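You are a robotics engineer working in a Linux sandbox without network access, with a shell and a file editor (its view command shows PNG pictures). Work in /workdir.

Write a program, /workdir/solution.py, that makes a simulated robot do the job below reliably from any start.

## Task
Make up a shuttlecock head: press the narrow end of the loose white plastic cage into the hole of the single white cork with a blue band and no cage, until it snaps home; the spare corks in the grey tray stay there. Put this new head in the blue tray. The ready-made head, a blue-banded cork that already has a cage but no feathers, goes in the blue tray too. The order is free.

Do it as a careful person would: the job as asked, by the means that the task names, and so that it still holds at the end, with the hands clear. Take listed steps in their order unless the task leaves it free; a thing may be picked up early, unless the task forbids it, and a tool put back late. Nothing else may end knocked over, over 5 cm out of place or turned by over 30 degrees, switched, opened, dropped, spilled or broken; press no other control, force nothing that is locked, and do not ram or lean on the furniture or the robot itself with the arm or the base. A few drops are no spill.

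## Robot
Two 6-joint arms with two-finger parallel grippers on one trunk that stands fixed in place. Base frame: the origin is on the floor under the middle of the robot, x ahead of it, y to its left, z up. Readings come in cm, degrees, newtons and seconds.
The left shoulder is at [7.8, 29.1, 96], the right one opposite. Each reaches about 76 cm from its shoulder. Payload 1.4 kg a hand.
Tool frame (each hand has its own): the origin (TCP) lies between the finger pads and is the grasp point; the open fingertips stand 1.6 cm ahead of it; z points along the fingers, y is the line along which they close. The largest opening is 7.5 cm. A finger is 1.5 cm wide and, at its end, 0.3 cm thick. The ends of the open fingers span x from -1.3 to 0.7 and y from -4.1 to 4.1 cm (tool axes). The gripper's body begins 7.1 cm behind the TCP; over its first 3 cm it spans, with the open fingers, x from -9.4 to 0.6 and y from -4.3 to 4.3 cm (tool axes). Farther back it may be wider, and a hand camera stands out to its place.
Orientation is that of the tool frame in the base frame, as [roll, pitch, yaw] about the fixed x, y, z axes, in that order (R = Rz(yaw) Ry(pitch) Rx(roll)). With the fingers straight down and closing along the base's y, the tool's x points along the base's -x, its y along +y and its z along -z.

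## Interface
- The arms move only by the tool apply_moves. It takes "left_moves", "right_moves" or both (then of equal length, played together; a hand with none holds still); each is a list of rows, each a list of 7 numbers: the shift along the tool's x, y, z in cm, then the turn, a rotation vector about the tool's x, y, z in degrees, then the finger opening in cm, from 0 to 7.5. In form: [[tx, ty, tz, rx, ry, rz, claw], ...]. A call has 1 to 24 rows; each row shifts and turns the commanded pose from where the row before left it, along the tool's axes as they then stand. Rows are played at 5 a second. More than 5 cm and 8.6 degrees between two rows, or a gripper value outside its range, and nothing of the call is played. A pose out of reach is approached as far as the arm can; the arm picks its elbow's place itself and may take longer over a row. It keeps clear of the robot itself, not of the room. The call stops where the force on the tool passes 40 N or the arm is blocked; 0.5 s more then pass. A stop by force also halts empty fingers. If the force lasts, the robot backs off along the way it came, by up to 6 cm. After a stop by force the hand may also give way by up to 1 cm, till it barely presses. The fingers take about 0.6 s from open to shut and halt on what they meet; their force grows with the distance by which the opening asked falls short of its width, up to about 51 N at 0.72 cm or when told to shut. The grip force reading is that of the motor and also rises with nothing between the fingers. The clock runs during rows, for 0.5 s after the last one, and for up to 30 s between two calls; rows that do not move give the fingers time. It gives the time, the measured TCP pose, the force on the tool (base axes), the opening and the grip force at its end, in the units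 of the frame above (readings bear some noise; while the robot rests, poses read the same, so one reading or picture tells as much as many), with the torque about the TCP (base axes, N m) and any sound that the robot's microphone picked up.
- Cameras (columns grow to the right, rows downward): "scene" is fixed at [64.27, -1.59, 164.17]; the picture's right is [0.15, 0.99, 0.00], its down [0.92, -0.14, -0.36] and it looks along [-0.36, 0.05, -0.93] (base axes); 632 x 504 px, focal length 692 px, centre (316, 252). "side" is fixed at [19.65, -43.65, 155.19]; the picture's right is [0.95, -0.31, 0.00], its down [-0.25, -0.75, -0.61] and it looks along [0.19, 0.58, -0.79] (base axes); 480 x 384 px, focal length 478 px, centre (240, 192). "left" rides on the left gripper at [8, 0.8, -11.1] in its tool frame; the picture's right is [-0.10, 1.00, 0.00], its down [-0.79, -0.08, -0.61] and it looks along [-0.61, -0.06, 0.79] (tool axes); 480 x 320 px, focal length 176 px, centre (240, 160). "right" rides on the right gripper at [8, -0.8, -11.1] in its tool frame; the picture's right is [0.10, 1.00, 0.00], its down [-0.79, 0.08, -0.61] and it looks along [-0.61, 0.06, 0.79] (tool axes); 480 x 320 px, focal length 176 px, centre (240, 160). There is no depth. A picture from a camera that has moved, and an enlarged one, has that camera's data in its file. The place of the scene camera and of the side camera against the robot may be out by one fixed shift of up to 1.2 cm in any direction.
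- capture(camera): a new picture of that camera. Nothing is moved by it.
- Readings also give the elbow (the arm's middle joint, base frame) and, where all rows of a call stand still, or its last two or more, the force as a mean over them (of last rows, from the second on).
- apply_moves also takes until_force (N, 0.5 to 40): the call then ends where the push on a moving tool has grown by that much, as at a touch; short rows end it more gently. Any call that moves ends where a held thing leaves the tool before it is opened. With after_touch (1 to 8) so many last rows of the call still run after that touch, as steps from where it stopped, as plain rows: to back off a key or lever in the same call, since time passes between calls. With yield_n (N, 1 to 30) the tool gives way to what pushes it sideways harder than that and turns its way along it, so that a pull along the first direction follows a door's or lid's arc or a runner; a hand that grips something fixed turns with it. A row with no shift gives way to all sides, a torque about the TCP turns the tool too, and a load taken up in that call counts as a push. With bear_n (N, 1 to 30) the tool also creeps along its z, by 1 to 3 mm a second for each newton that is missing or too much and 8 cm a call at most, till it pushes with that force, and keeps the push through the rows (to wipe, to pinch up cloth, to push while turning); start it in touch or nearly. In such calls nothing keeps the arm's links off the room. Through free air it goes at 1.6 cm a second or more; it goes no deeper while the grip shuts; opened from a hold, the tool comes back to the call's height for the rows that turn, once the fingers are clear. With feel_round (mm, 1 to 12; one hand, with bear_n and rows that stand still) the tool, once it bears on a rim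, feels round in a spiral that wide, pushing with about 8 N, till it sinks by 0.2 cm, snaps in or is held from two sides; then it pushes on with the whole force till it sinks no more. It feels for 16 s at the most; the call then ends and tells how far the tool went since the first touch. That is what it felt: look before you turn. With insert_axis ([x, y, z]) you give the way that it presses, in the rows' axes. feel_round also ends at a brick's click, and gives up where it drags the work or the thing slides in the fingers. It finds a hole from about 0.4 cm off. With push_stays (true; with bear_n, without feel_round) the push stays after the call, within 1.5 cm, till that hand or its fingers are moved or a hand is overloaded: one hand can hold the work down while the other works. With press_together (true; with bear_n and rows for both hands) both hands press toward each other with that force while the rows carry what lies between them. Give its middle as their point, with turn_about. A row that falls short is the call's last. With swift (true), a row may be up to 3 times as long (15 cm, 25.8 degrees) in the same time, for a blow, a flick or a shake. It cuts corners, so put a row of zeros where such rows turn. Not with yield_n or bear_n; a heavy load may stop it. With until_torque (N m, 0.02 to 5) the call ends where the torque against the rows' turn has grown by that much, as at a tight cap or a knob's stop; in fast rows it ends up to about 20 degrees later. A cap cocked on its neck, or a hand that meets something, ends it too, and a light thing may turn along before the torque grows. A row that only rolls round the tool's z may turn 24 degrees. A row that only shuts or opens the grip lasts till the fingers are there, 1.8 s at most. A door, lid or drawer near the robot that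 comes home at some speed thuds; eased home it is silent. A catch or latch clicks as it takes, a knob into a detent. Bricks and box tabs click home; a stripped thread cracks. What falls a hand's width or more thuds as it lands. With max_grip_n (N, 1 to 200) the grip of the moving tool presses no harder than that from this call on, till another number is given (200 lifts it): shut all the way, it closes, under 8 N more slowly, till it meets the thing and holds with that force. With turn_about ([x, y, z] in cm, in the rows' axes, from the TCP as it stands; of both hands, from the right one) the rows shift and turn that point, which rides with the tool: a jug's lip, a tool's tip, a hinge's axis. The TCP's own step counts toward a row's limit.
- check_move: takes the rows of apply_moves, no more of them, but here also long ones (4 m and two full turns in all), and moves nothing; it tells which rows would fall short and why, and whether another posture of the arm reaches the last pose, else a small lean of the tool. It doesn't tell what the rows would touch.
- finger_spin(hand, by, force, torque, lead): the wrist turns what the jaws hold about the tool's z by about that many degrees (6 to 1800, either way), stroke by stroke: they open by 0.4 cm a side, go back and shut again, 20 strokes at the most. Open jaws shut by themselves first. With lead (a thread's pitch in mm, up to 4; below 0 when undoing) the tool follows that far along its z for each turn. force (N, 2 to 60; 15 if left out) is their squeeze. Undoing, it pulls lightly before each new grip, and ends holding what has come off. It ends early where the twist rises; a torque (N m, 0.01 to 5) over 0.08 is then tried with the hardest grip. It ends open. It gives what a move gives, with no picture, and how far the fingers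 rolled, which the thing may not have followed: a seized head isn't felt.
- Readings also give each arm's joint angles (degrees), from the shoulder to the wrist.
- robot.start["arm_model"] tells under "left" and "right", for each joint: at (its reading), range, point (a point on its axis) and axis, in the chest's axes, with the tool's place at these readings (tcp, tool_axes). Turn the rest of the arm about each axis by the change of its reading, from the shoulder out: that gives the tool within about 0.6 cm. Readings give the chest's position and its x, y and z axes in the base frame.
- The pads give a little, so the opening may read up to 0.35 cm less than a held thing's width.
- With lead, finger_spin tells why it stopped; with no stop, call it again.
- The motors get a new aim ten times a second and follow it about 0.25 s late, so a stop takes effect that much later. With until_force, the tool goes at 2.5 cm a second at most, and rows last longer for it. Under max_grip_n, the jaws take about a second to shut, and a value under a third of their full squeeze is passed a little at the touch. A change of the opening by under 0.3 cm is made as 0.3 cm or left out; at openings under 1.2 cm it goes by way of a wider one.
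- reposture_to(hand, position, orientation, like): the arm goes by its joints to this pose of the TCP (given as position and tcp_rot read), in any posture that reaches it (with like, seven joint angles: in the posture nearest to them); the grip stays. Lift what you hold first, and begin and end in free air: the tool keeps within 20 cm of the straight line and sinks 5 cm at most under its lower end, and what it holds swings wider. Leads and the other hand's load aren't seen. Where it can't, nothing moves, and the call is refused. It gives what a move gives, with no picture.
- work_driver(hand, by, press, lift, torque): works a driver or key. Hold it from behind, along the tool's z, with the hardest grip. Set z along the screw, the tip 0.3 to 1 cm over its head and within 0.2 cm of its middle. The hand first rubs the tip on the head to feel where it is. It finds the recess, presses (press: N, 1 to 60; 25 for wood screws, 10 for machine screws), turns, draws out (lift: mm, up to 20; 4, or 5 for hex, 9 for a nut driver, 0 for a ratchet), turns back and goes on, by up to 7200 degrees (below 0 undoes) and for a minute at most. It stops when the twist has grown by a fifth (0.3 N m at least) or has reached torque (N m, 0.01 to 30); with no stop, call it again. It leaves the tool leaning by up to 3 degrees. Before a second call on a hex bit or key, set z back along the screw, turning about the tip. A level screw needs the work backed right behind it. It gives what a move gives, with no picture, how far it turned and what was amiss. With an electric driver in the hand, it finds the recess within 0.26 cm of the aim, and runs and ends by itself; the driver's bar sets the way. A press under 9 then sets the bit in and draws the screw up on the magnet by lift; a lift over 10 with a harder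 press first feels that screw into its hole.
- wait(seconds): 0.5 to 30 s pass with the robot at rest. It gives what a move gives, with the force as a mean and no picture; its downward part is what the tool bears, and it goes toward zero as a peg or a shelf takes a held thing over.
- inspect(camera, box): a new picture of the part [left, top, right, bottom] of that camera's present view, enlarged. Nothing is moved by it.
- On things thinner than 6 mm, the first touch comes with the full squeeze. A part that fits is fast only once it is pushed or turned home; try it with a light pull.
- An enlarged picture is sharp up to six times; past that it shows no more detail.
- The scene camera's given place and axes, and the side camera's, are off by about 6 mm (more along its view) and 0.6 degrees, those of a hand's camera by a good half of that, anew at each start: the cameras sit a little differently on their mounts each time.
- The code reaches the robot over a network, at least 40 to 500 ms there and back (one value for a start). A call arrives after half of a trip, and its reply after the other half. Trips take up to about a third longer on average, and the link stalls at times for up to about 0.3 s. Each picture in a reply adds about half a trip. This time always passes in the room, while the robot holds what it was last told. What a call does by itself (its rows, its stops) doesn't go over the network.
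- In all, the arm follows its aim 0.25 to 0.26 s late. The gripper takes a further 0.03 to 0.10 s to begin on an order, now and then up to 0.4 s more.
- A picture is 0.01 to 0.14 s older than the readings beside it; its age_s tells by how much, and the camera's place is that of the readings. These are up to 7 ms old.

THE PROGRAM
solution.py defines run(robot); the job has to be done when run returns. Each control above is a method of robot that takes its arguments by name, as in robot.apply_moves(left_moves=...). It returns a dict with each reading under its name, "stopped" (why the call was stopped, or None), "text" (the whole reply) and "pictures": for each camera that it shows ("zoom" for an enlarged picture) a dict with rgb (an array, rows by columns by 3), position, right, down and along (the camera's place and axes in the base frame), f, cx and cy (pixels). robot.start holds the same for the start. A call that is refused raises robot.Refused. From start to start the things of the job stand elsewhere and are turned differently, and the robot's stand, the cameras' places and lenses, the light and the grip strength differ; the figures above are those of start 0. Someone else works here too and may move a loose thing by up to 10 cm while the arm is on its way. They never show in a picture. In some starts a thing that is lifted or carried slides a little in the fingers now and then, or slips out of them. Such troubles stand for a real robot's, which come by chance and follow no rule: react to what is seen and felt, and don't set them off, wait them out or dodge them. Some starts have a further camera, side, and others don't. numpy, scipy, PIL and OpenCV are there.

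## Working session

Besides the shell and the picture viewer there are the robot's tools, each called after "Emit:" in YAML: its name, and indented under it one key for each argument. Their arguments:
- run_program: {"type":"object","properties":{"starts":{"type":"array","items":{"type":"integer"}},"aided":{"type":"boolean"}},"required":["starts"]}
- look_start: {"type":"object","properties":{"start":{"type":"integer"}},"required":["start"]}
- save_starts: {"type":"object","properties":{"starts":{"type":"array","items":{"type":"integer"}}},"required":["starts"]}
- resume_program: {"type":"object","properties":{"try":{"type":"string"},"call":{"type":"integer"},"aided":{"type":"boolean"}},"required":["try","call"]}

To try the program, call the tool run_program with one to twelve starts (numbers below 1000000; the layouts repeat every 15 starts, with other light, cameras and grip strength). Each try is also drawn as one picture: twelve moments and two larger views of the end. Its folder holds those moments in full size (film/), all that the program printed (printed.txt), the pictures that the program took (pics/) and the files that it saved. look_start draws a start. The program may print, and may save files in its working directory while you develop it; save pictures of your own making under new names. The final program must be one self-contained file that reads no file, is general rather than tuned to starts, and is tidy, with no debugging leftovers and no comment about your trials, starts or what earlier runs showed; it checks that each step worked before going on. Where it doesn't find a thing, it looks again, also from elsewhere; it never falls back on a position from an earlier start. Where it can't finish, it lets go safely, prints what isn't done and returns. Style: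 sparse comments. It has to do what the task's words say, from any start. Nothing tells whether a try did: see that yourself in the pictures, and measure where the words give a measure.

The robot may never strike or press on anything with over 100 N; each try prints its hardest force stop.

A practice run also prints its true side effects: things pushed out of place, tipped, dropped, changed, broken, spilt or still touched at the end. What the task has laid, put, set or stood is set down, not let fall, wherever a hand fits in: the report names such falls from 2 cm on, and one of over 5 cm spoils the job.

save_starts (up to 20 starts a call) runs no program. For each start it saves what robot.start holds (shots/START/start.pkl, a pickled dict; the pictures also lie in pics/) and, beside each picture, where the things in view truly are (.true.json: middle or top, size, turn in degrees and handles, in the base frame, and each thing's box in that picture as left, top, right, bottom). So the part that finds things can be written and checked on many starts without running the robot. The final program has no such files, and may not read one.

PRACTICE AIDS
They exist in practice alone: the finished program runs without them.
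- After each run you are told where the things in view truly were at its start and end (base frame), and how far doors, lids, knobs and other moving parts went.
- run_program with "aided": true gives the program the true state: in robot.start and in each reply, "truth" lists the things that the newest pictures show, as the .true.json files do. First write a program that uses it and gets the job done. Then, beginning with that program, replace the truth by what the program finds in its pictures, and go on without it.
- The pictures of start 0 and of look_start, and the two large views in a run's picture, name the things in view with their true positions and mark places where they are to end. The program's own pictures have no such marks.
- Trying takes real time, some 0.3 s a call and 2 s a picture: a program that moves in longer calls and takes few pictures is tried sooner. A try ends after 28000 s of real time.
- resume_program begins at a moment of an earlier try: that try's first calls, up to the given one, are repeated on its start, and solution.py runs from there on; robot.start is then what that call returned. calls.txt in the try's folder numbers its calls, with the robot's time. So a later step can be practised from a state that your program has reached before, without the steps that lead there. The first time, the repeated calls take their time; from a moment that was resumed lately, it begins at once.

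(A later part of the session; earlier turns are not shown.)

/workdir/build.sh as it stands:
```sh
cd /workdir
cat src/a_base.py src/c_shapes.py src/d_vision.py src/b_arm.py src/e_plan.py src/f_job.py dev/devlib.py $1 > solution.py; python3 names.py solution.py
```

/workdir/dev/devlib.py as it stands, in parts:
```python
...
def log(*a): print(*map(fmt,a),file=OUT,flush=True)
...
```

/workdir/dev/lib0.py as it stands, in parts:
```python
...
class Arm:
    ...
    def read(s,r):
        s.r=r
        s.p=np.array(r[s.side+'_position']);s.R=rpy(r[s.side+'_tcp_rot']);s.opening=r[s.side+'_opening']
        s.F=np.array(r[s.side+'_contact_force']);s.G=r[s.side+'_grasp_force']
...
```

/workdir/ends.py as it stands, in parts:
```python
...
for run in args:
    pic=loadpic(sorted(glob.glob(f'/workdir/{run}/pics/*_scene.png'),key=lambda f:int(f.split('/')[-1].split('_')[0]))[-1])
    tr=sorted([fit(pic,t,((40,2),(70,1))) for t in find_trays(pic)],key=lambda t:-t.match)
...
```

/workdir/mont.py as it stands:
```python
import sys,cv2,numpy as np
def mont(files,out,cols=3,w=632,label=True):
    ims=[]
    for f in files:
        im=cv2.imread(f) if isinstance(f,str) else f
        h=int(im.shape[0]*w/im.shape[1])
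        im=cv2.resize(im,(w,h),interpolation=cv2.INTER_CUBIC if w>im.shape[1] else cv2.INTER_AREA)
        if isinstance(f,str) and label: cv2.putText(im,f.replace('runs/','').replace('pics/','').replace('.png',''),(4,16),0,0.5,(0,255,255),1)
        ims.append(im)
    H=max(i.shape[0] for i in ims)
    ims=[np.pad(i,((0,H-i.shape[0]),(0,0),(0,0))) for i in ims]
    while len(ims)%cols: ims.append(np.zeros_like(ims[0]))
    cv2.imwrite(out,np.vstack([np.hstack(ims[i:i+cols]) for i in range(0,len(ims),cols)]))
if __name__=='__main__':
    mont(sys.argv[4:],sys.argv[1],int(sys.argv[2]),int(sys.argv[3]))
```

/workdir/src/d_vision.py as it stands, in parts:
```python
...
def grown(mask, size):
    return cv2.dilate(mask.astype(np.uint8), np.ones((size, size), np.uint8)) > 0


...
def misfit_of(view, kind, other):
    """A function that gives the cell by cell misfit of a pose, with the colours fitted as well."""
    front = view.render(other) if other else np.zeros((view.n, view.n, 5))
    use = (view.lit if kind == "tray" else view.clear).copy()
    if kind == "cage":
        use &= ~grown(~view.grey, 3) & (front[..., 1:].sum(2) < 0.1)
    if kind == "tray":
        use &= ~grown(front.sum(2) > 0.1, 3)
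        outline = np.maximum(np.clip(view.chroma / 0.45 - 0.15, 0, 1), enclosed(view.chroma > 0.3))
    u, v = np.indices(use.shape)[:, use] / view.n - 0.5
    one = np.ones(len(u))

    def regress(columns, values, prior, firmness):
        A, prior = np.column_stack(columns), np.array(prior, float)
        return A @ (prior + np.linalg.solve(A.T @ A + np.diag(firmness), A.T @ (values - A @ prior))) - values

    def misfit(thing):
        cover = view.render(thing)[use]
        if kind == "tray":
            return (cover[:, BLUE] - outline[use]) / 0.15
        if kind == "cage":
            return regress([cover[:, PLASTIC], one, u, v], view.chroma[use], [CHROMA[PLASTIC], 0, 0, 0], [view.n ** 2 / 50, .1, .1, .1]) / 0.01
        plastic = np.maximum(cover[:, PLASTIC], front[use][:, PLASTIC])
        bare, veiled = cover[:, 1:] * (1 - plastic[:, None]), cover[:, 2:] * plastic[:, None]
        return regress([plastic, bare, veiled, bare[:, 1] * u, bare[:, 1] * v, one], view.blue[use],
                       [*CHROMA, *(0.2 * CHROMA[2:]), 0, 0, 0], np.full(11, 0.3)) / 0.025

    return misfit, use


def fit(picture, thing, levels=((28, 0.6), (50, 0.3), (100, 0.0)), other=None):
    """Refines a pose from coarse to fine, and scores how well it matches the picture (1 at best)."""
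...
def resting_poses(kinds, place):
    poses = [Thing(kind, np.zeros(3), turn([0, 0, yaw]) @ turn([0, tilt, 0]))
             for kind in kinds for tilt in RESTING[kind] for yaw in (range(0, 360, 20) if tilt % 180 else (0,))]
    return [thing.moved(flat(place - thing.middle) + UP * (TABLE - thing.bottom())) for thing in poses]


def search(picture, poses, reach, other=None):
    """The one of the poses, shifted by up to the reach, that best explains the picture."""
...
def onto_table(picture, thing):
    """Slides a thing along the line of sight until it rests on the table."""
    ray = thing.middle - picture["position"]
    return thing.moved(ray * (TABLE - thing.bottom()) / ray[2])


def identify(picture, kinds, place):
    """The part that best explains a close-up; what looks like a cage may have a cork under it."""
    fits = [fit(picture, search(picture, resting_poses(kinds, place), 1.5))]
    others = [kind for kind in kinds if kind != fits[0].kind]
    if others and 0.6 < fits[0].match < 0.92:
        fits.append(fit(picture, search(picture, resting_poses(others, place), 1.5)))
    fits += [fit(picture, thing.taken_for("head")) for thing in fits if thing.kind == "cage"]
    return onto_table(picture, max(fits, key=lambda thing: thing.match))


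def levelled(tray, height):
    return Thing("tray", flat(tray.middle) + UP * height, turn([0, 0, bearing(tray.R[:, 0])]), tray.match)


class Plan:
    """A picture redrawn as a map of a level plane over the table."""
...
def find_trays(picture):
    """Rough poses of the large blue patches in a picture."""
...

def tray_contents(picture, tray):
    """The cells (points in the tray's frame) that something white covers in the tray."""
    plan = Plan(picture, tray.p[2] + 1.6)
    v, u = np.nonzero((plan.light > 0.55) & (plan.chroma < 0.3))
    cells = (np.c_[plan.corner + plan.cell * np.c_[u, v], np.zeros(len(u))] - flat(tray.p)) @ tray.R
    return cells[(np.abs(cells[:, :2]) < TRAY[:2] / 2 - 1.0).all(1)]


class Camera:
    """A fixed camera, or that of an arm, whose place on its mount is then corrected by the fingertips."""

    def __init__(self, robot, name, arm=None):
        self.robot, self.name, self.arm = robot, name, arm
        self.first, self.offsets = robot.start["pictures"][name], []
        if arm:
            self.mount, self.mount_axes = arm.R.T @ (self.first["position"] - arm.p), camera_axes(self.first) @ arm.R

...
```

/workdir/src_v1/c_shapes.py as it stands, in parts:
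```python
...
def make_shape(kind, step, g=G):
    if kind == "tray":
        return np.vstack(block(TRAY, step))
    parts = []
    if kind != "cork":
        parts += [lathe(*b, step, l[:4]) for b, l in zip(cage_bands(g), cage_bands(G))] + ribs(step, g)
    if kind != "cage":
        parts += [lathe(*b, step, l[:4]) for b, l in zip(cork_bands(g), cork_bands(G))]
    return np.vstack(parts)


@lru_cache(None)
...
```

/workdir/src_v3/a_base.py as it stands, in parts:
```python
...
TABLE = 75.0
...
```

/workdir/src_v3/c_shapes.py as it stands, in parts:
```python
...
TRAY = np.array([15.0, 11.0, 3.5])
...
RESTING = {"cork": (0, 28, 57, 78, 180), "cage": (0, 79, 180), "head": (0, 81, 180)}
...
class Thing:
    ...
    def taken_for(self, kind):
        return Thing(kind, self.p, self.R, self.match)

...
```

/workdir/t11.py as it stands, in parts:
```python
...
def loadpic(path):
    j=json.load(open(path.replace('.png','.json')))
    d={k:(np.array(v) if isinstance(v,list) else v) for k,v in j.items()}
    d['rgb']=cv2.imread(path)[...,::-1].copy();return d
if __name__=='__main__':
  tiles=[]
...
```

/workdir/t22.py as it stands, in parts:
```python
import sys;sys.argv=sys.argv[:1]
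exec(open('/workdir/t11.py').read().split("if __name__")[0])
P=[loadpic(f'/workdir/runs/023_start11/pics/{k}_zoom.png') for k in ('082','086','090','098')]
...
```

Emit:
run_program:
  starts: [2013,2016,2021,2007]
  aided: true

```text
start 2013: the program ran to its end; ended at 676 s after 481 calls; force stops 0; side effects: none; picture: runs/025_start2013/film.png
truly, at the start (base frame, cm): blue-banded cork middle [41.6, 8.1, 76.1], turned 46.0 degrees; heads tray middle [36.7, -20.3, 76.7], turned 37.0 degrees; head cork middle [57.3, 11.1, 76.3], turned 84.0 degrees; stalk frame middle [45.0, 15.0, 77.0], turned -90.0 degrees; clear tape roll middle [57.7, -5.2, 75.7], turned -90.0 degrees; stalk frame middle [57.6, 13.7, 76.6], turned 84.0 degrees; feather middle [61.9, -22.0, 75.2], turned -98.0 degrees; feather middle [46.7, 43.0, 76.1], turned -140.0 degrees; feather middle [63.5, -21.7, 75.3], turned -85.0 degrees; feather middle [47.7, 43.1, 76.2], turned -145.0 degrees; feather middle [46.0, 43.3, 75.2], turned -170.0 degrees; feather middle [46.2, 45.0, 75.2], turned -172.0 degrees; bare cork middle [64.4, -0.5, 76.3], turned -90.0 degrees; feather middle [44.1, 47.5, 76.1], turned -122.0 degrees; feather middle [50.0, 43.8, 75.9], turned 173.0 degrees; feather middle [47.7, 44.9, 76.0], turned 165.0 degrees
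truly, at the end (base frame, cm): blue-banded cork middle [38.1, 19.3, 76.1], turned 58.0 degrees; heads tray middle [36.7, -20.3, 76.7], turned 37.0 degrees; head cork middle [31.0, 5.4, 76.3], turned 81.0 degrees; feather middle [44.1, 47.5, 76.1], turned -122.0 degrees; feather middle [46.7, 43.0, 76.1], turned -140.0 degrees; feather middle [46.0, 43.3, 75.2], turned -170.0 degrees; feather middle [46.9, 46.4, 76.8], turned 175.0 degrees; feather middle [45.3, 46.6, 75.3], turned -170.0 degrees; feather middle [44.7, 47.7, 75.3], turned -168.0 degrees; feather middle [46.2, 45.0, 75.2], turned -172.0 degrees; feather middle [47.7, 43.1, 76.2], turned -145.0 degrees; feather middle [44.4, 49.6, 75.2], turned -174.0 degrees; feather middle [46.9, 48.2, 76.7], turned 157.0 degrees; feather middle [47.3, 45.5, 76.2], turned 126.0 degrees; feather middle [47.7, 44.9, 76.0], turned 165.0 degrees; feather middle [45.7, 50.0, 76.2], turned 153.0 degrees
Looking again, as dev drop.
Looking again, as dev drop.
Looking again, as dev drop.
Looking again, as a part was not found.
Looking again, as a part was not found.
Looking again, as a part was not found.
Looking again, as a part was not found.
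Looking again, as a part was not found.
Not done: the cage is not pressed home into the cork.
Not done: 0 of the 2 heads were last seen in the blue tray.
END in tray 0 area 0.0 snapped False t 676.4 cpu 267

start 2016: the program ran to its end; ended at 665 s after 487 calls; force stops 0; side effects: none; picture: runs/025_start2016/film.png
truly, at the start (base frame, cm): blue-banded cork middle [44.3, -3.7, 76.1], turned 71.0 degrees; heads tray middle [53.6, -27.3, 76.7], turned -7.0 degrees; head cork middle [62.3, 11.1, 76.3], turned 84.0 degrees; stalk frame middle [50.0, 15.0, 77.0], turned -90.0 degrees; stalk frame middle [62.6, 13.7, 76.6], turned 84.0 degrees; clear tape roll middle [62.7, -5.1, 75.7], turned -90.0 degrees; feather middle [51.6, 43.0, 76.1], turned -140.0 degrees; feather middle [50.9, 43.3, 75.2], turned -170.0 degrees; feather middle [52.6, 43.1, 76.2], turned -145.0 degrees; feather middle [51.2, 45.0, 75.2], turned -172.0 degrees; feather middle [49.0, 47.5, 76.1], turned -122.0 degrees; feather middle [50.3, 46.6, 75.3], turned -170.0 degrees; feather middle [55.0, 43.8, 75.9], turned 173.0 degrees; feather middle [52.7, 44.9, 76.0], turned 165.0 degrees; feather middle [66.9, -22.0, 75.2], turned -98.0 degrees; feather middle [51.9, 46.4, 76.8], turned 175.0 degrees
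truly, at the end (base frame, cm): blue-banded cork middle [53.8, -27.0, 76.7], turned 136.0 degrees; heads tray middle [53.2, -27.3, 76.7], turned -7.0 degrees; head cork middle [56.5, -29.7, 76.7], turned 92.0 degrees; feather middle [49.0, 47.5, 76.1], turned -122.0 degrees; feather middle [49.7, 47.7, 75.3], turned -168.0 degrees; feather middle [50.3, 46.6, 75.3], turned -170.0 degrees; feather middle [50.9, 43.3, 75.2], turned -170.0 degrees; feather middle [51.6, 43.0, 76.1], turned -140.0 degrees; feather middle [49.4, 49.6, 75.2], turned -174.0 degrees; feather middle [51.9, 46.4, 76.8], turned 175.0 degrees; feather middle [51.2, 45.0, 75.2], turned -172.0 degrees; feather middle [51.9, 48.2, 76.7], turned 157.0 degrees; feather middle [52.6, 43.1, 76.2], turned -145.0 degrees; feather middle [50.6, 50.0, 76.2], turned 153.0 degrees; feather middle [52.3, 45.5, 76.2], turned 126.0 degrees; feather middle [52.7, 44.9, 76.0], turned 165.0 degrees
Looking again, as dev drop.
Looking again, as dev drop.
Looking again, as dev drop.
Looking again, as dev drop.
Both heads lie in the blue tray.
END in tray 2 area 27.125 snapped True t 661.0 cpu 154

start 2021: the program ran to its end; ended at 1513 s after 1044 calls; force stops 0; side effects: none; picture: runs/025_start2021/film.png
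truly, at the start (base frame, cm): blue-banded cork middle [37.9, 0.7, 76.1], turned 84.0 degrees; heads tray middle [40.8, -12.3, 76.7], turned 180.0 degrees; head cork middle [57.3, 16.1, 76.3], turned 84.0 degrees; stalk frame middle [45.0, 20.0, 77.0], turned -90.0 degrees; stalk frame middle [57.6, 18.7, 76.6], turned 84.0 degrees; clear tape roll middle [57.7, -0.2, 75.7], turned -90.0 degrees; black-banded cork middle [65.4, 10.1, 76.2], turned -31.0 degrees; bare cork middle [64.4, 4.5, 76.3], turned -90.0 degrees; feather middle [46.7, 48.0, 76.1], turned -140.0 degrees; cork band middle [66.1, 9.6, 76.4], turned -31.0 degrees; feather middle [47.7, 48.1, 76.2], turned -145.0 degrees; feather middle [46.0, 48.3, 75.2], turned -170.0 degrees; feather middle [46.2, 50.0, 75.2], turned -172.0 degrees; feather middle [50.0, 48.8, 75.9], turned 173.0 degrees; feather middle [44.1, 52.5, 76.1], turned -122.0 degrees
truly, at the end (base frame, cm): blue-banded cork middle [37.9, 0.7, 76.1], turned 84.0 degrees; heads tray middle [40.4, -11.8, 76.7], turned 178.0 degrees; head cork middle [37.1, -13.5, 76.7], turned -55.0 degrees; feather middle [46.7, 48.0, 76.1], turned -140.0 degrees; feather middle [44.1, 52.5, 76.1], turned -122.0 degrees; stalk frame middle [39.7, 19.8, 76.5], turned -101.0 degrees; stalk frame middle [39.5, -12.5, 77.1], turned -55.0 degrees
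Looking again, as dev drop.
Looking again, as dev drop.
Not done: the cage is not pressed home into the cork.
Not done: 1 of the 2 heads were last seen in the blue tray.
END in tray 1 area 13.375 snapped False t 1512.7 cpu 198

start 2007: the program ran to its end; ended at 1217 s after 1079 calls; force stops 0; side effects: none; picture: runs/025_start2007/film.png
truly, at the start (base frame, cm): blue-banded cork middle [37.4, 6.2, 76.1], turned 110.0 degrees; heads tray middle [37.3, -26.3, 76.7], turned 47.0 degrees; head cork middle [57.3, 11.1, 76.3], turned 84.0 degrees; stalk frame middle [45.0, 15.0, 77.0], turned -90.0 degrees; clear tape roll middle [57.7, -5.2, 75.7], turned -90.0 degrees; stalk frame middle [57.6, 13.7, 76.6], turned 84.0 degrees; feather middle [46.7, 43.0, 76.1], turned -140.0 degrees; feather middle [47.7, 43.1, 76.2], turned -145.0 degrees; feather middle [46.0, 43.3, 75.2], turned -170.0 degrees; feather middle [61.9, -22.0, 75.2], turned -98.0 degrees; bare cork middle [64.4, -0.5, 76.3], turned -90.0 degrees; feather middle [46.2, 45.0, 75.2], turned -172.0 degrees; feather middle [63.5, -21.7, 75.3], turned -85.0 degrees; feather middle [44.1, 47.5, 76.1], turned -122.0 degrees; feather middle [50.0, 43.8, 75.9], turned 173.0 degrees; feather middle [47.7, 44.9, 76.0], turned 165.0 degrees
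truly, at the end (base frame, cm): blue-banded cork middle [40.8, -24.1, 76.7], turned 47.0 degrees; heads tray middle [37.4, -26.3, 76.7], turned 47.0 degrees; head cork middle [36.2, -30.4, 76.7], turned 86.0 degrees; stalk frame middle [36.6, -27.8, 77.1], turned 86.0 degrees; feather middle [44.1, 47.5, 76.1], turned -122.0 degrees; feather middle [44.7, 47.7, 75.3], turned -168.0 degrees; feather middle [46.7, 43.0, 76.1], turned -140.0 degrees; feather middle [46.9, 46.4, 76.8], turned 175.0 degrees; feather middle [45.3, 46.6, 75.3], turned -170.0 degrees; feather middle [46.0, 43.3, 75.2], turned -170.0 degrees; feather middle [46.2, 45.0, 75.2], turned -172.0 degrees; feather middle [44.4, 49.6, 75.2], turned -174.0 degrees; feather middle [46.9, 48.2, 76.7], turned 157.0 degrees; feather middle [47.7, 43.1, 76.2], turned -145.0 degrees; feather middle [47.3, 45.5, 76.2], turned 126.0 degrees; feather middle [47.7, 44.9, 76.0], turned 165.0 degrees
Looking again, as dev drop.
Looking again, as dev drop.
Looking again, as dev drop.
Both heads lie in the blue tray.
END in tray 2 area 23.625 snapped True t 1212.5 cpu 323
```

```bash
cd /workdir && cat > brief.sh <<'EOF'
# brief.sh run : the outline of a run
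grep 'SURVEY\|SETBACK\|DROP\|picked\|touched\|lift off\|stop\|heard' $1/log.txt | sed 's/<tray.*area/area/; s/mount.*//; s/ m0\.9[0-9]>/>/g; s/  */ /g; s/\.\([0-9]\)[0-9]/.\1/g' | cut -c1-${2:-150}
EOF
for r in 2013 2021; do echo == $r; bash brief.sh runs/025_start$r | head -34; done
```

```text
== 2013
SURVEY <head [58.3 13.2 76.5] t80 y83> <cork [42.3 8.4 76.5] t1 y-173> <cage [45.7 15.3 77.1] t1 y134> area 0.0
 picked; level 75.6 
DROP head from 2.1
SETBACK dev drop
SURVEY <cork [40.8 10.3 76.4] t57 y147> <cork [31.8 6.2 76.3] t82 y85> <cage [45.7 15.3 77.1] t1 y134> area 0.0
 picked; level 75.3 
DROP cork from 2.4
SETBACK dev drop
SURVEY <cork [40.9 11.6 76.5] t29 y-46> <cork [31.8 6.2 76.3] t82 y85> <cage [45.7 15.3 77.1] t1 y129> area 0.0
 picked; level 74.8 
 touched True above nominal 0.0
SURVEY <cork [38.9 19.6 76.5] t3 y157> <cork [31.8 6.2 76.3] t82 y85> <cage [45.7 15.3 77.1] t1 y135> area 0.0
 picked; level 75.2 
DROP cage from 4.3
SETBACK dev drop
SURVEY <cork [31.8 6.2 76.3] t83 y85> <cork [38.9 19.6 76.5] t3 y152> area 0.0
SETBACK a part was not found
SURVEY <cork [38.9 19.6 76.5] t3 y152> <cork [31.8 6.2 76.3] t82 y85> area 0.0
SETBACK a part was not found
SURVEY <cork [38.9 19.6 76.5] t2 y147> <cork [31.8 6.2 76.3] t82 y85> area 0.0
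SETBACK a part was not found
SURVEY <cork [38.9 19.6 76.5] t3 y149> <cork [31.8 6.2 76.3] t82 y85> area 0.0
SETBACK a part was not found
SURVEY <cork [38.9 19.6 76.5] t2 y146> <cork [31.8 6.2 76.3] t82 y85> area 0.0
SETBACK a part was not found
== 2021
SURVEY <head [58.5 18.6 76.5] t80 y84> <cork [38.9 1.3 76.5] t3 y-149> <cage [45.9 20.6 77.1] t1 y-172> area 0.0
 picked; level 75.0 
DROP head from 1.7
SETBACK dev drop
SURVEY <head [55.5 14.4 76.5] t81 y87> <cork [38.9 1.3 76.5] t3 y-138> <cage [43.2 19.4 77.1] t1 y-42> area 0.0
 picked; level 75.1 
 touched True above nominal -0.0
SURVEY <cork [38.9 1.3 76.5] t3 y-139> <cage [45.9 20.6 77.1] t1 y-173> area 13.4
 picked; level 75.1 
DROP cage from 2.7
SETBACK dev drop
SURVEY <cork [38.9 1.3 76.5] t3 y-134> <cage [46.5 12.0 76.5] t75 y-13> area 13.5
 picked; level 75.2 
 touched True above nominal -0.0
SURVEY <cork [38.9 1.3 76.5] t3 y-145> <cage [39.4 11.4 76.5] t75 y-11> area 13.6
 picked; level 75.4 
 touched True above nominal -0.2
SURVEY <cork [38.9 1.3 76.5] t3 y-138> <cage [40.8 20.4 76.5] t75 y-13> area 13.3
 picked; level 75.3 
 touched True above nominal -0.2
SURVEY <cork [38.9 1.3 76.5] t3 y-138> <cage [39.5 12.9 76.5] t75 y-14> area 13.5
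 picked; level 75.4 
 touched True above nominal -0.2
SURVEY <cork [38.9 1.3 76.5] t3 y-138> <cage [45.7 19.8 76.5] t75 y-15> area 13.4
 picked; level 75.3 
 touched True above nominal -0.3
SURVEY <cork [38.9 1.3 76.5] t3 y-136> <cage [40.6 14.4 76.5] t76 y-12> area 13.6
 picked; level 75.3 
 touched True above nominal -0.7
SURVEY <cork [38.9 1.3 76.5] t3 y-138> <cage [42.4 23.3 76.5] t75 y-13> area 13.6
 picked; level 75.3 
 touched True above nominal -0.1
SURVEY <cork [38.9 1.3 76.5] t3 y-136> <cage [41.2 16.0 76.5] t76 y-12> area 13.3
 picked; level 75.4 
```

```bash
cd /workdir && for r in 2016 2007; do echo == $r; bash brief.sh runs/025_start$r | grep -v 'picked\|touched True\|dev drop' | uniq | head -30; done; grep -A12 'DROP cage' runs/025_start2013/log.txt | grep truth | head -3; awk '/DROP cage/{f=1} f&&/candidate/{print} f&&/SURVEY/{exit}' runs/025_start2013/log.txt | head -12; python3 - <<'EOF'
import glob
from mont import mont
r='runs/025_start2013/pics/'
f=sorted(glob.glob(r+'*_scene.png'),key=lambda f:int(f.split('/')[-1].split('_')[0]))
mont([f[2],f[-1]],'v/m.png',2,632)
EOF
```

```text
== 2016
SURVEY <head [62.2 14.4 76.5] t80 y83> <cork [44. -2.1 76.5] t2 y142> <cage [49.6 16.5 77.1] t0 y18> area 0.0
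DROP head from 3.6
SURVEY <head [51.4 1.2 76.5] t81 y87> <cork [44. -2.1 76.5] t2 y141> <cage [49.6 16.5 77.1] t0 y24> area 0.0
SURVEY <cork [44. -2.1 76.5] t2 y137> <cage [49.6 16.5 77.1] t0 y30> area 13.8
DROP cork from 3.5
SURVEY <cage [49.6 16.5 77.1] t0 y31> <cork [37.6 -2.2 76.3] t88 y-13> area 13.8
SURVEY <cork [41.4 11.2 76.4] t57 y2> <cage [49.6 16.5 77.1] t0 y34> area 13.8
SURVEY <cork [42.6 24.6 76.4] t56 y20> <cage [49.6 16.5 77.1] t0 y30> area 13.8
SURVEY <cork [43.1 34.8 76.5] t0 y83> <cage [49.6 16.5 77.1] t0 y30> area 13.8
DROP cage from 2.7
SURVEY <cork [43.1 34.8 76.5] t0 y91> <cage [41.7 29.4 76.5] t75 y167> area 13.8
SURVEY <cork [43.1 34.8 76.5] t0 y93> <cage [42.8 23.3 77.1] t0 y51> area 13.8
 [531.5] l p[43.0 33.4 80.7] lag[0.7 0.0 0.7] Fz4.8 o3.7 ['heard: snap']
 lift off <head [ 0.2 -0.0 2.6] t169 y-180> True
DROP head from 2.9
SURVEY <head [43.5 23.8 77.9] t0 y32> area 13.9
SURVEY <head [43.0 -4.0 76.5] t80 y179> area 13.9
SURVEY area 27.1
== 2007
SURVEY <head [57.2 14.2 76.6 ] t79 y83> <cage [44.6 16.3 77.1] t0 y108> <cork [37.1 7.5 76.5] t1 y167> area 0.0
DROP head from 1.7
SURVEY <head [48.0 7.9 76.5] t80 y85> <cage [44.6 16.3 77.1] t0 y90> <cork [37.1 7.5 76.5] t1 y142> area 0.0
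SURVEY <cage [44.6 16.3 77.1] t0 y68> <cork [37.1 7.5 76.5] t1 y142> area 18.3
DROP cage from 5.0
SURVEY <cork [37.1 7.5 76.5] t1 y138> <cage [42.5 9.6 76.5] t76 y-9> area 13.9
SURVEY <cage [38.4 18.0 76.5] t76 y-14> <cork [37.1 7.5 76.5] t1 y164> area 18.1
SURVEY <cage [42.9 25.6 76.5] t76 y-15> <cork [37.1 7.5 76.5] t1 y139> area 18.2
SURVEY <cage [41.0 19.6 76.5] t76 y-14> <cork [37.1 7.5 76.5] t1 y153> area 14.2
SURVEY <cage [44.1 27.1 76.5] t76 y-28> <cork [37.1 7.5 76.5] t1 y155> area 18.3
SURVEY <cage [42.8 20.5 76.5] t76 y-33> <cork [37.1 7.5 76.5] t1 y151> area 18.2
SURVEY <cage [44.1 30.5 76.5] t76 y-25> <cork [37.1 7.5 76.5] t1 y153> area 18.4
SURVEY <cage [40.7 25.5 76.5] t76 y-29> <cork [37.1 7.5 76.5] t1 y143> area 13.8
SURVEY <cage [41.4 17.8 76.5] t76 y-29> <cork [37.1 7.5 76.5] t1 y156> area 13.8
SURVEY <cage [45.7 25.4 76.5] t77 y-27> <cork [37.1 7.5 76.5] t1 y149> area 18.4
SURVEY <cage [44.0 19.3 76.5] t76 y-30> <cork [37.1 7.5 76.5] t1 y159> area 18.6
SURVEY <cage [44.2 28.2 76.5] t76 y-30> <cork [37.1 7.5 76.5] t1 y147> area 18.6
SURVEY <cage [45.8 20.7 76.5] t76 y-40> <cork [37.1 7.5 76.5] t1 y165> area 18.5
SURVEY <cage [39.5 19.4 76.5] t76 y-44> <cork [37.1 7.5 76.5] t1 y163> area 14.1
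SURVEY <cage [44.3 26.9 76.5] t76 y-45> <cork [37.1 7.5 76.5] t1 y153> area 14.0
SURVEY <cage [42.5 20.8 76.5] t76 y-46> <cork [37.1 7.5 76.5] t1 y152> area 13.9
SURVEY <cage [42.5 14.7 76.5] t76 y-59> <cork [37.1 7.5 76.5] t1 y164> area 14.1
SURVEY <cage [42.4 23.9 76.5 ] t76 y-60> <cork [37.1 7.5 76.5] t1 y151> area 13.9
SURVEY <cage [39.4 17.9 77.1] t0 y-156> <cork [37.1 7.5 76.5] t1 y154> area 14.2
 [1143.6] l p[37.1 6.5 80.7] lag[ 0.6 -0.5 0.8] Fz2.6 o3.7 ['heard: snap']
 lift off <head [ 0.5 -0.0 2.6] t166 y180> True
DROP head from 5.1
SURVEY <head [37.6 1.8 77.9] t0 y150> area 18.6
SURVEY area 23.6
      truth: blue [38.1, 19.3, 76.1] y58 t0; head [31.0, 5.4, 76.3] y81 t82
  candidate scene <cork [31.82  6.24 76.33] t83 y85 m0.93>
  candidate scene <cork [38.91 19.67 76.58] t3 y152 m0.98>
  candidate scene <cage [45.38 44.49 76.74] t85 y-54 m0.51>
  candidate scene <cage [43.81 47.37 76.6 ] t72 y90 m0.53>
  candidate scene <cage [ 63.01 -22.74  76.53] t75 y0 m0.61>
  candidate side <cork [63.65 -0.8  76.31] t86 y-88 m0.36>
  candidate side <cage [43.54 42.65 76.85] t88 y-60 m0.53>
  candidate side <cage [43.55 42.59 76.88] t89 y-59 m0.54>
  candidate side <head [29.76  4.8  76.62] t84 y-121 m0.31>
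  candidate right <cork [62.08 -3.07 76.36] t73 y-122 m0.36>
  candidate right <cage [ 69.37 -16.67  77.15] t15 y46 m0.26>
  candidate left <cork [62.64 -2.68 76.39] t68 y175 m0.36>
```

View /workdir/v/m.png

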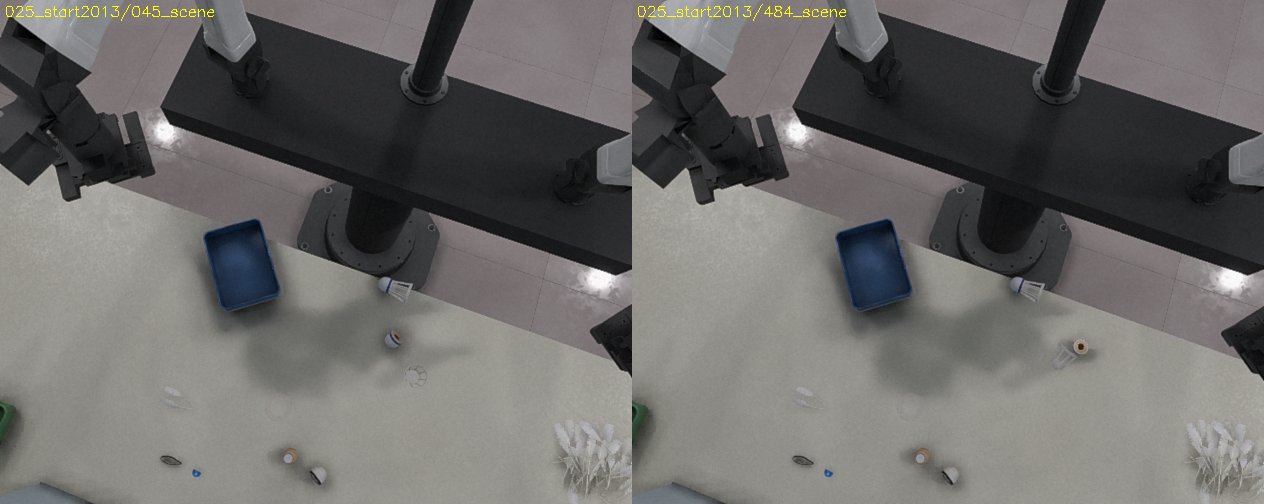

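```bash
cd /workdir && python3 - <<'EOF'
p='src/d_vision.py';s=open(p).read()
old=s[s.index('def identify('):s.index('def levelled(')]
new='''def identify(picture, kinds, place, reach=1.5, other=None):
    """The part that best explains a close-up; what looks like a cage or a cork may be half of a head."""
    fits = [fit(picture, search(picture, resting_poses(kinds, place), reach, other), other=other)]
    rest = [kind for kind in kinds if kind != fits[0].kind]
    if rest and 0.6 < fits[0].match < 0.92:
        fits.append(fit(picture, search(picture, resting_poses(rest, place), reach, other), other=other))
    halves = [thing for thing in fits if thing.kind == "cage" or thing.kind == "cork" and thing.tilt > 68 and thing.match > 0.8]
    fits += [fit(picture, thing.taken_for("head"), other=other) for thing in halves]
    log('    fits', *fits) #DEV
    return onto_table(picture, max(fits, key=lambda thing: thing.match))


'''
s=s.replace(old,new)
s=s.replace('''    if kind == "cage":
        use &= ~grown(~view.grey, 3) & (front[..., 1:].sum(2) < 0.1)
    if kind == "tray":
        use &= ~grown(front.sum(2) > 0.1, 3)
''','''    if kind != "cork":
        use &= front[..., 1:].sum(2) < 0.1
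    if kind == "cage":
        use &= ~grown(~view.grey, 3)
    if kind == "tray":
        use &= ~grown(front.sum(2) > 0.1, 3)
''')
old=s[s.index('def tray_contents('):s.index('class Camera:')]
new='''def tray_contents(picture, tray):
    """The cells (points in the tray's frame) where something white hides the tray's floor."""
    plan = Plan(picture, tray.p[2] + 1.6)
    v, u = np.nonzero((plan.light > 0.55) & (plan.chroma < 0.3))
    cells = (np.c_[plan.corner + plan.cell * np.c_[u, v], np.full(len(u), tray.p[2] + 1.6)] - tray.p) @ tray.R
    rays = cells - (picture["position"] - tray.p) @ tray.R
    rim, floor = (cells + rays / rays[:, 2:] * (height - 1.6) for height in (TRAY[2], 0.3))
    return cells[(np.maximum(np.abs(rim), np.abs(floor))[:, :2] < TRAY[:2] / 2 - 0.6).all(1)]


'''
s=s.replace(old,new)
open(p,'w').write(s)
EOF
bash build.sh; cat > t20.py <<'EOF'
import sys;sys.argv=sys.argv[:1]
exec(open('/workdir/t11.py').read().split("if __name__")[0])
for run in sorted(glob.glob('/workdir/runs/02[2-5]_*')):
    out=[];last=-9
    for f in sorted(glob.glob(run+'/pics/*_scene.png'),key=lambda f:int(f.split('/')[-1].split('_')[0]))[1:]:
        pic=loadpic(f)
        tr=sorted([fit(pic,t,((40,2),(70,1))) for t in find_trays(pic)],key=lambda t:-t.match)
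        if not tr:continue
        a=len(tray_contents(pic,levelled(onto_table(pic,tr[0]),TABLE)))/16
        if abs(a-last)>1:out.append(f'{a:.0f}');last=a
    print(run[14:].replace('start',''),' '.join(out[:9]),end=' | ')
EOF
python3 t20.py
cat > t23.py <<'EOF'
import sys;sys.argv=sys.argv[:1]
exec(open('/workdir/t11.py').read().split("if __name__")[0])
log=lambda *a:print(*map(fmt,a))
def before(run,rx):
    import re
    files=sorted(f for f in glob.glob('/workdir/runs/'+run+'/pics/*.png') if not f.split('/')[-1].startswith('000'));k=0;out=[]
    for l in open('/workdir/runs/'+run+'/log.txt'):
        if l.startswith('      pic'):k+=1
        elif re.search(rx,l):out.append(files[k-1])
    return out
if __name__=='__main__':
  print()
  identify(loadpic(before('025_start2013',r'scene <cork \[31')[0]),list(RESTING),np.array([31.8,6.2,76.3]))
  identify(loadpic(before('025_start2013',r'side <head \[29')[0]),list(RESTING),np.array([31,7.2,76.3]))
  identify(loadpic(before('025_start2016',r'scene <cork \[37')[0]),list(RESTING),np.array([37.6,-2.2,76.3]))
  identify(loadpic(before('024_start1006',r'scene <cork \[45')[0]),list(RESTING),np.array([45,20.6,76.3]))
  pic=loadpic(before('025_start2013',r'scene <cork \[38')[-1])
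  c=identify(pic,list(RESTING),np.array([38.9,19.6,76.3]))
  identify(pic,['cage','head'],c.middle,5.0,c)
EOF
python3 t23.py
```

```text
undefined: []
022_14 0 11 20 | 022_2 0 12 25 | 022_4 0 13 25 | 022_6 0 17 32 | 022_7 0 17 30 | 022_9 0 16 26 | 023_10 0 11 21 | 023_11 0 13 23 | 023_115 0 12 26 | 023_12 0 14 25 | 023_13 0 18 33 | 023_223 0 17 35 | 024_1005 0 13 24 | 024_1006 0 12 25 | 024_1007 0 17 29 | 024_1008 0 16 26 | 024_1009 0 14 26 | 024_1010 0 14 23 | 024_1011 0 17 35 | 024_1012 0 13 32 | 024_1013 0 14 26 | 024_1014 0 16 29 | 024_1017 0 14 15 14 25 | 024_1019 0 16 32 | 025_2007 0 14 24 | 025_2013 0 | 025_2016 0 14 27 | 025_2021 0 13 | 
    fits <head [32.07  7.6  77.07] t81 y85 m0.92> <cork [35.18  5.46 90.85] t71 y-88 m0.24>
    fits <cork [30.04  6.87 75.56] t81 y85 m0.94> <head [29.26  9.92 74.62] t79 y86 m0.85>Traceback (most recent call last):
  File "/workdir/t23.py", line 15, in <module>
    identify(loadpic(before('025_start2016',r'scene <cork \[37')[0]),list(RESTING),np.array([37.6,-2.2,76.3]))
                     ~~~~~~~~~~~~~~~~~~~~~~~~~~~~~~~~~~~~~~~~~~~^^^
IndexError: list index out of range
```

```bash
cd /workdir && grep -n 'candidate.*<cork.* t[78][0-9] .*m0.[89]' runs/025_start2016/log.txt | head -3; cat > t24.py <<'EOF'
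exec(open('/workdir/t23.py').read().split("if __name__=='__main__':\n  print()")[0])
K=list(RESTING)
for f in before('025_start2013',r'scene <cork \[31')[1:4]: identify(loadpic(f),K,np.array([31.8,6.2,76.3]))
print('bare')
for f in before('025_start2016',r'candidate.*<cork.* t[78][0-9] .*m0.[89]')[:2]: identify(loadpic(f),K,np.array([37.6,-2.2,76.3]))
print('faint cage')
identify(loadpic(before('024_start1006',r'scene <cork \[45')[0]),K,np.array([45,20.6,76.3]))
print('beside')
pic=loadpic(before('025_start2013',r'scene <cork \[38')[-1])
c=identify(pic,K,np.array([38.9,19.6,76.3]))
identify(pic,['cage','head'],c.middle,5.0,c)
EOF
python3 t24.py
```

```text
209:  candidate left <cork [37.66 -2.29 76.31] t88 y-13 m0.96>
    fits <head [32.07  7.6  77.04] t81 y85 m0.92> <cork [34.93  5.54 89.72] t70 y-88 m0.24>
    fits <head [32.06  7.6  77.02] t81 y85 m0.92> <cork [34.33  5.76 87.26] t72 y-89 m0.27>
    fits <head [32.08  7.59 77.1 ] t81 y85 m0.92> <cork [35.74  5.27 93.29] t70 y-87 m0.23>
bare
    fits <head [36.33 -2.97 75.51] t69 y156 m0.57>
faint cage
    fits <cork [45.06 20.86 73.73] t174 y98 m0.87> <cage [45.09 20.64 76.8 ] t0 y-48 m0.98> <head [45.17 20.12 80.6 ] t167 y99 m0.90> <head [45.09 20.62 76.04] t0 y-36 m0.88>
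beside
    fits <cork [39.04 19.5  77.4 ] t2 y146 m0.98>
    fits <cage [41.93 17.12 77.08] t82 y160 m0.94> <head [42.8  16.77 77.19] t81 y160 m0.17>
```

```bash
cd /workdir && cat > t24.py <<'EOF'
exec(open('/workdir/t23.py').read().split("if __name__=='__main__':\n  print()")[0])
def both(f,place):
    pic=loadpic(f);c=fit(pic,search(pic,resting_poses(['cork'],np.array(place)),3.0));h=fit(pic,c.taken_for('head'));log(f[-14:],c,h)
    return f
fs=[both(f,[37.6,-2.2,76.3]) for f in before('025_start2016',r'(candidate|closer).*<cork.* t[78][0-9] .*m0.[89]')[:3]]
fs+=[both(f,[41.4,11.2,76.3]) for f in before('025_start2016',r'(candidate|closer).*<cork \[4[01].* t5[0-9] .*m0.[89]')[:2]]
fs+=[both(f,[31.8,6.2,76.3]) for f in before('025_start2013',r'scene <cork \[31')[:1]]
os.chdir('/workdir');sys.path.insert(0,'/workdir')
from mont import mont
mont([f[9:] for f in fs],'v/m.png',3,400)
EOF
python3 t24.py; grep -n -B3 -A6 'DROP cork' runs/025_start2016/log.txt | grep -v '\] l p' | cut -c1-150;  awk '/DROP cork/{f=1} f&&/candidate/{print} f&&/SURVEY/{exit}' runs/025_start2016/log.txt | head -12
```

```text
s/161_zoom.png <cork [37.85 -2.69 76.03] t88 y-13 m0.96> <head [39.29 -2.77 76.37] t85 y-10 m0.83>
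s/167_zoom.png <cork [37.77 -1.28 76.92] t88 y-10 m0.96> <head [39.16 -1.53 77.35] t83 y-10 m0.89>
s/201_zoom.png <cork [41.61 10.99 77.19] t57 y2 m0.98> <head [42.3  11.93 75.71] t58 y2 m0.47>
s/209_zoom.png <cork [41.68  8.94 76.46] t55 y0 m0.99> <head [42.79  8.95 77.33] t54 y0 m0.78>
s/047_zoom.png <cork [35.18  5.46 90.85] t71 y-88 m0.24> <head [35.4   4.44 92.89] t91 y-93 m0.68>
160-    [150.3] r p[43.34 -2.99 81.96] lag[-0.4  -0.14 -0.88] Fz-2.2 o2.65  
161-    [152.5] r p[42.    4.43 83.27] lag[ 0.24 -0.15  0.42] Fz-0.1 o2.58  
162-    [154.6] r p[35.48 -1.52 81.65] lag[ 0.45  0.41 -1.2 ] Fz-2.4 o2.58  
163:DROP cork from 3.51
164-    [157.1] r p[35.65 -1.31 81.43] lag[ 0.62  0.62 -1.42] Fz-0.2 o4.09  
165-    [158.4] r p[33.54 -3.3  85.23] lag[-0.07  0.   -0.62] Fz-0.9 o4.09  
166-    [162.4] r p[33.53 -3.28 85.23] lag[-0.08  0.02 -0.62] Fz-0.4 o0.0  
167-SETBACK dev drop
168-    [164.5] r p[33.49 -3.25 85.18] lag[-0.12  0.05 -0.67] Fz0.7 o3.99  
169-    [169.2] r p[ 30.46 -41.31  96.86] lag[-0.01  0.1  -0.14] Fz1.8 o7.5  
  candidate scene <head [37.01 -0.68 76.63] t84 y172 m0.49>
  candidate scene <cage [48.98 45.2  77.04] t94 y-50 m0.52>
  candidate scene <cage [49.68 16.59 77.12] t0 y31 m0.99>
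  candidate scene <cage [49.05 45.17 77.08] t95 y-49 m0.51>
  candidate scene <cage [ 67.   -21.72  76.51] t77 y-1 m0.58>
  candidate scene <cork [59.98 54.17 76.47] t50 y147 m0.06>
  candidate side <cage [49.21 46.09 76.58] t72 y-66 m0.45>
  candidate side <cage [49.32 46.19 76.54] t74 y-66 m0.49>
  candidate side <cage [49.3  46.19 76.55] t74 y-66 m0.47>
  candidate side <cage [ 67.76 -23.66  76.73] t62 y-12 m0.58>
  candidate right <head [ 56.1  -27.16  76.93] t90 y85 m0.19>
  candidate right <cork [69.54 -3.36 76.38] t72 y-150 m0.00>
```

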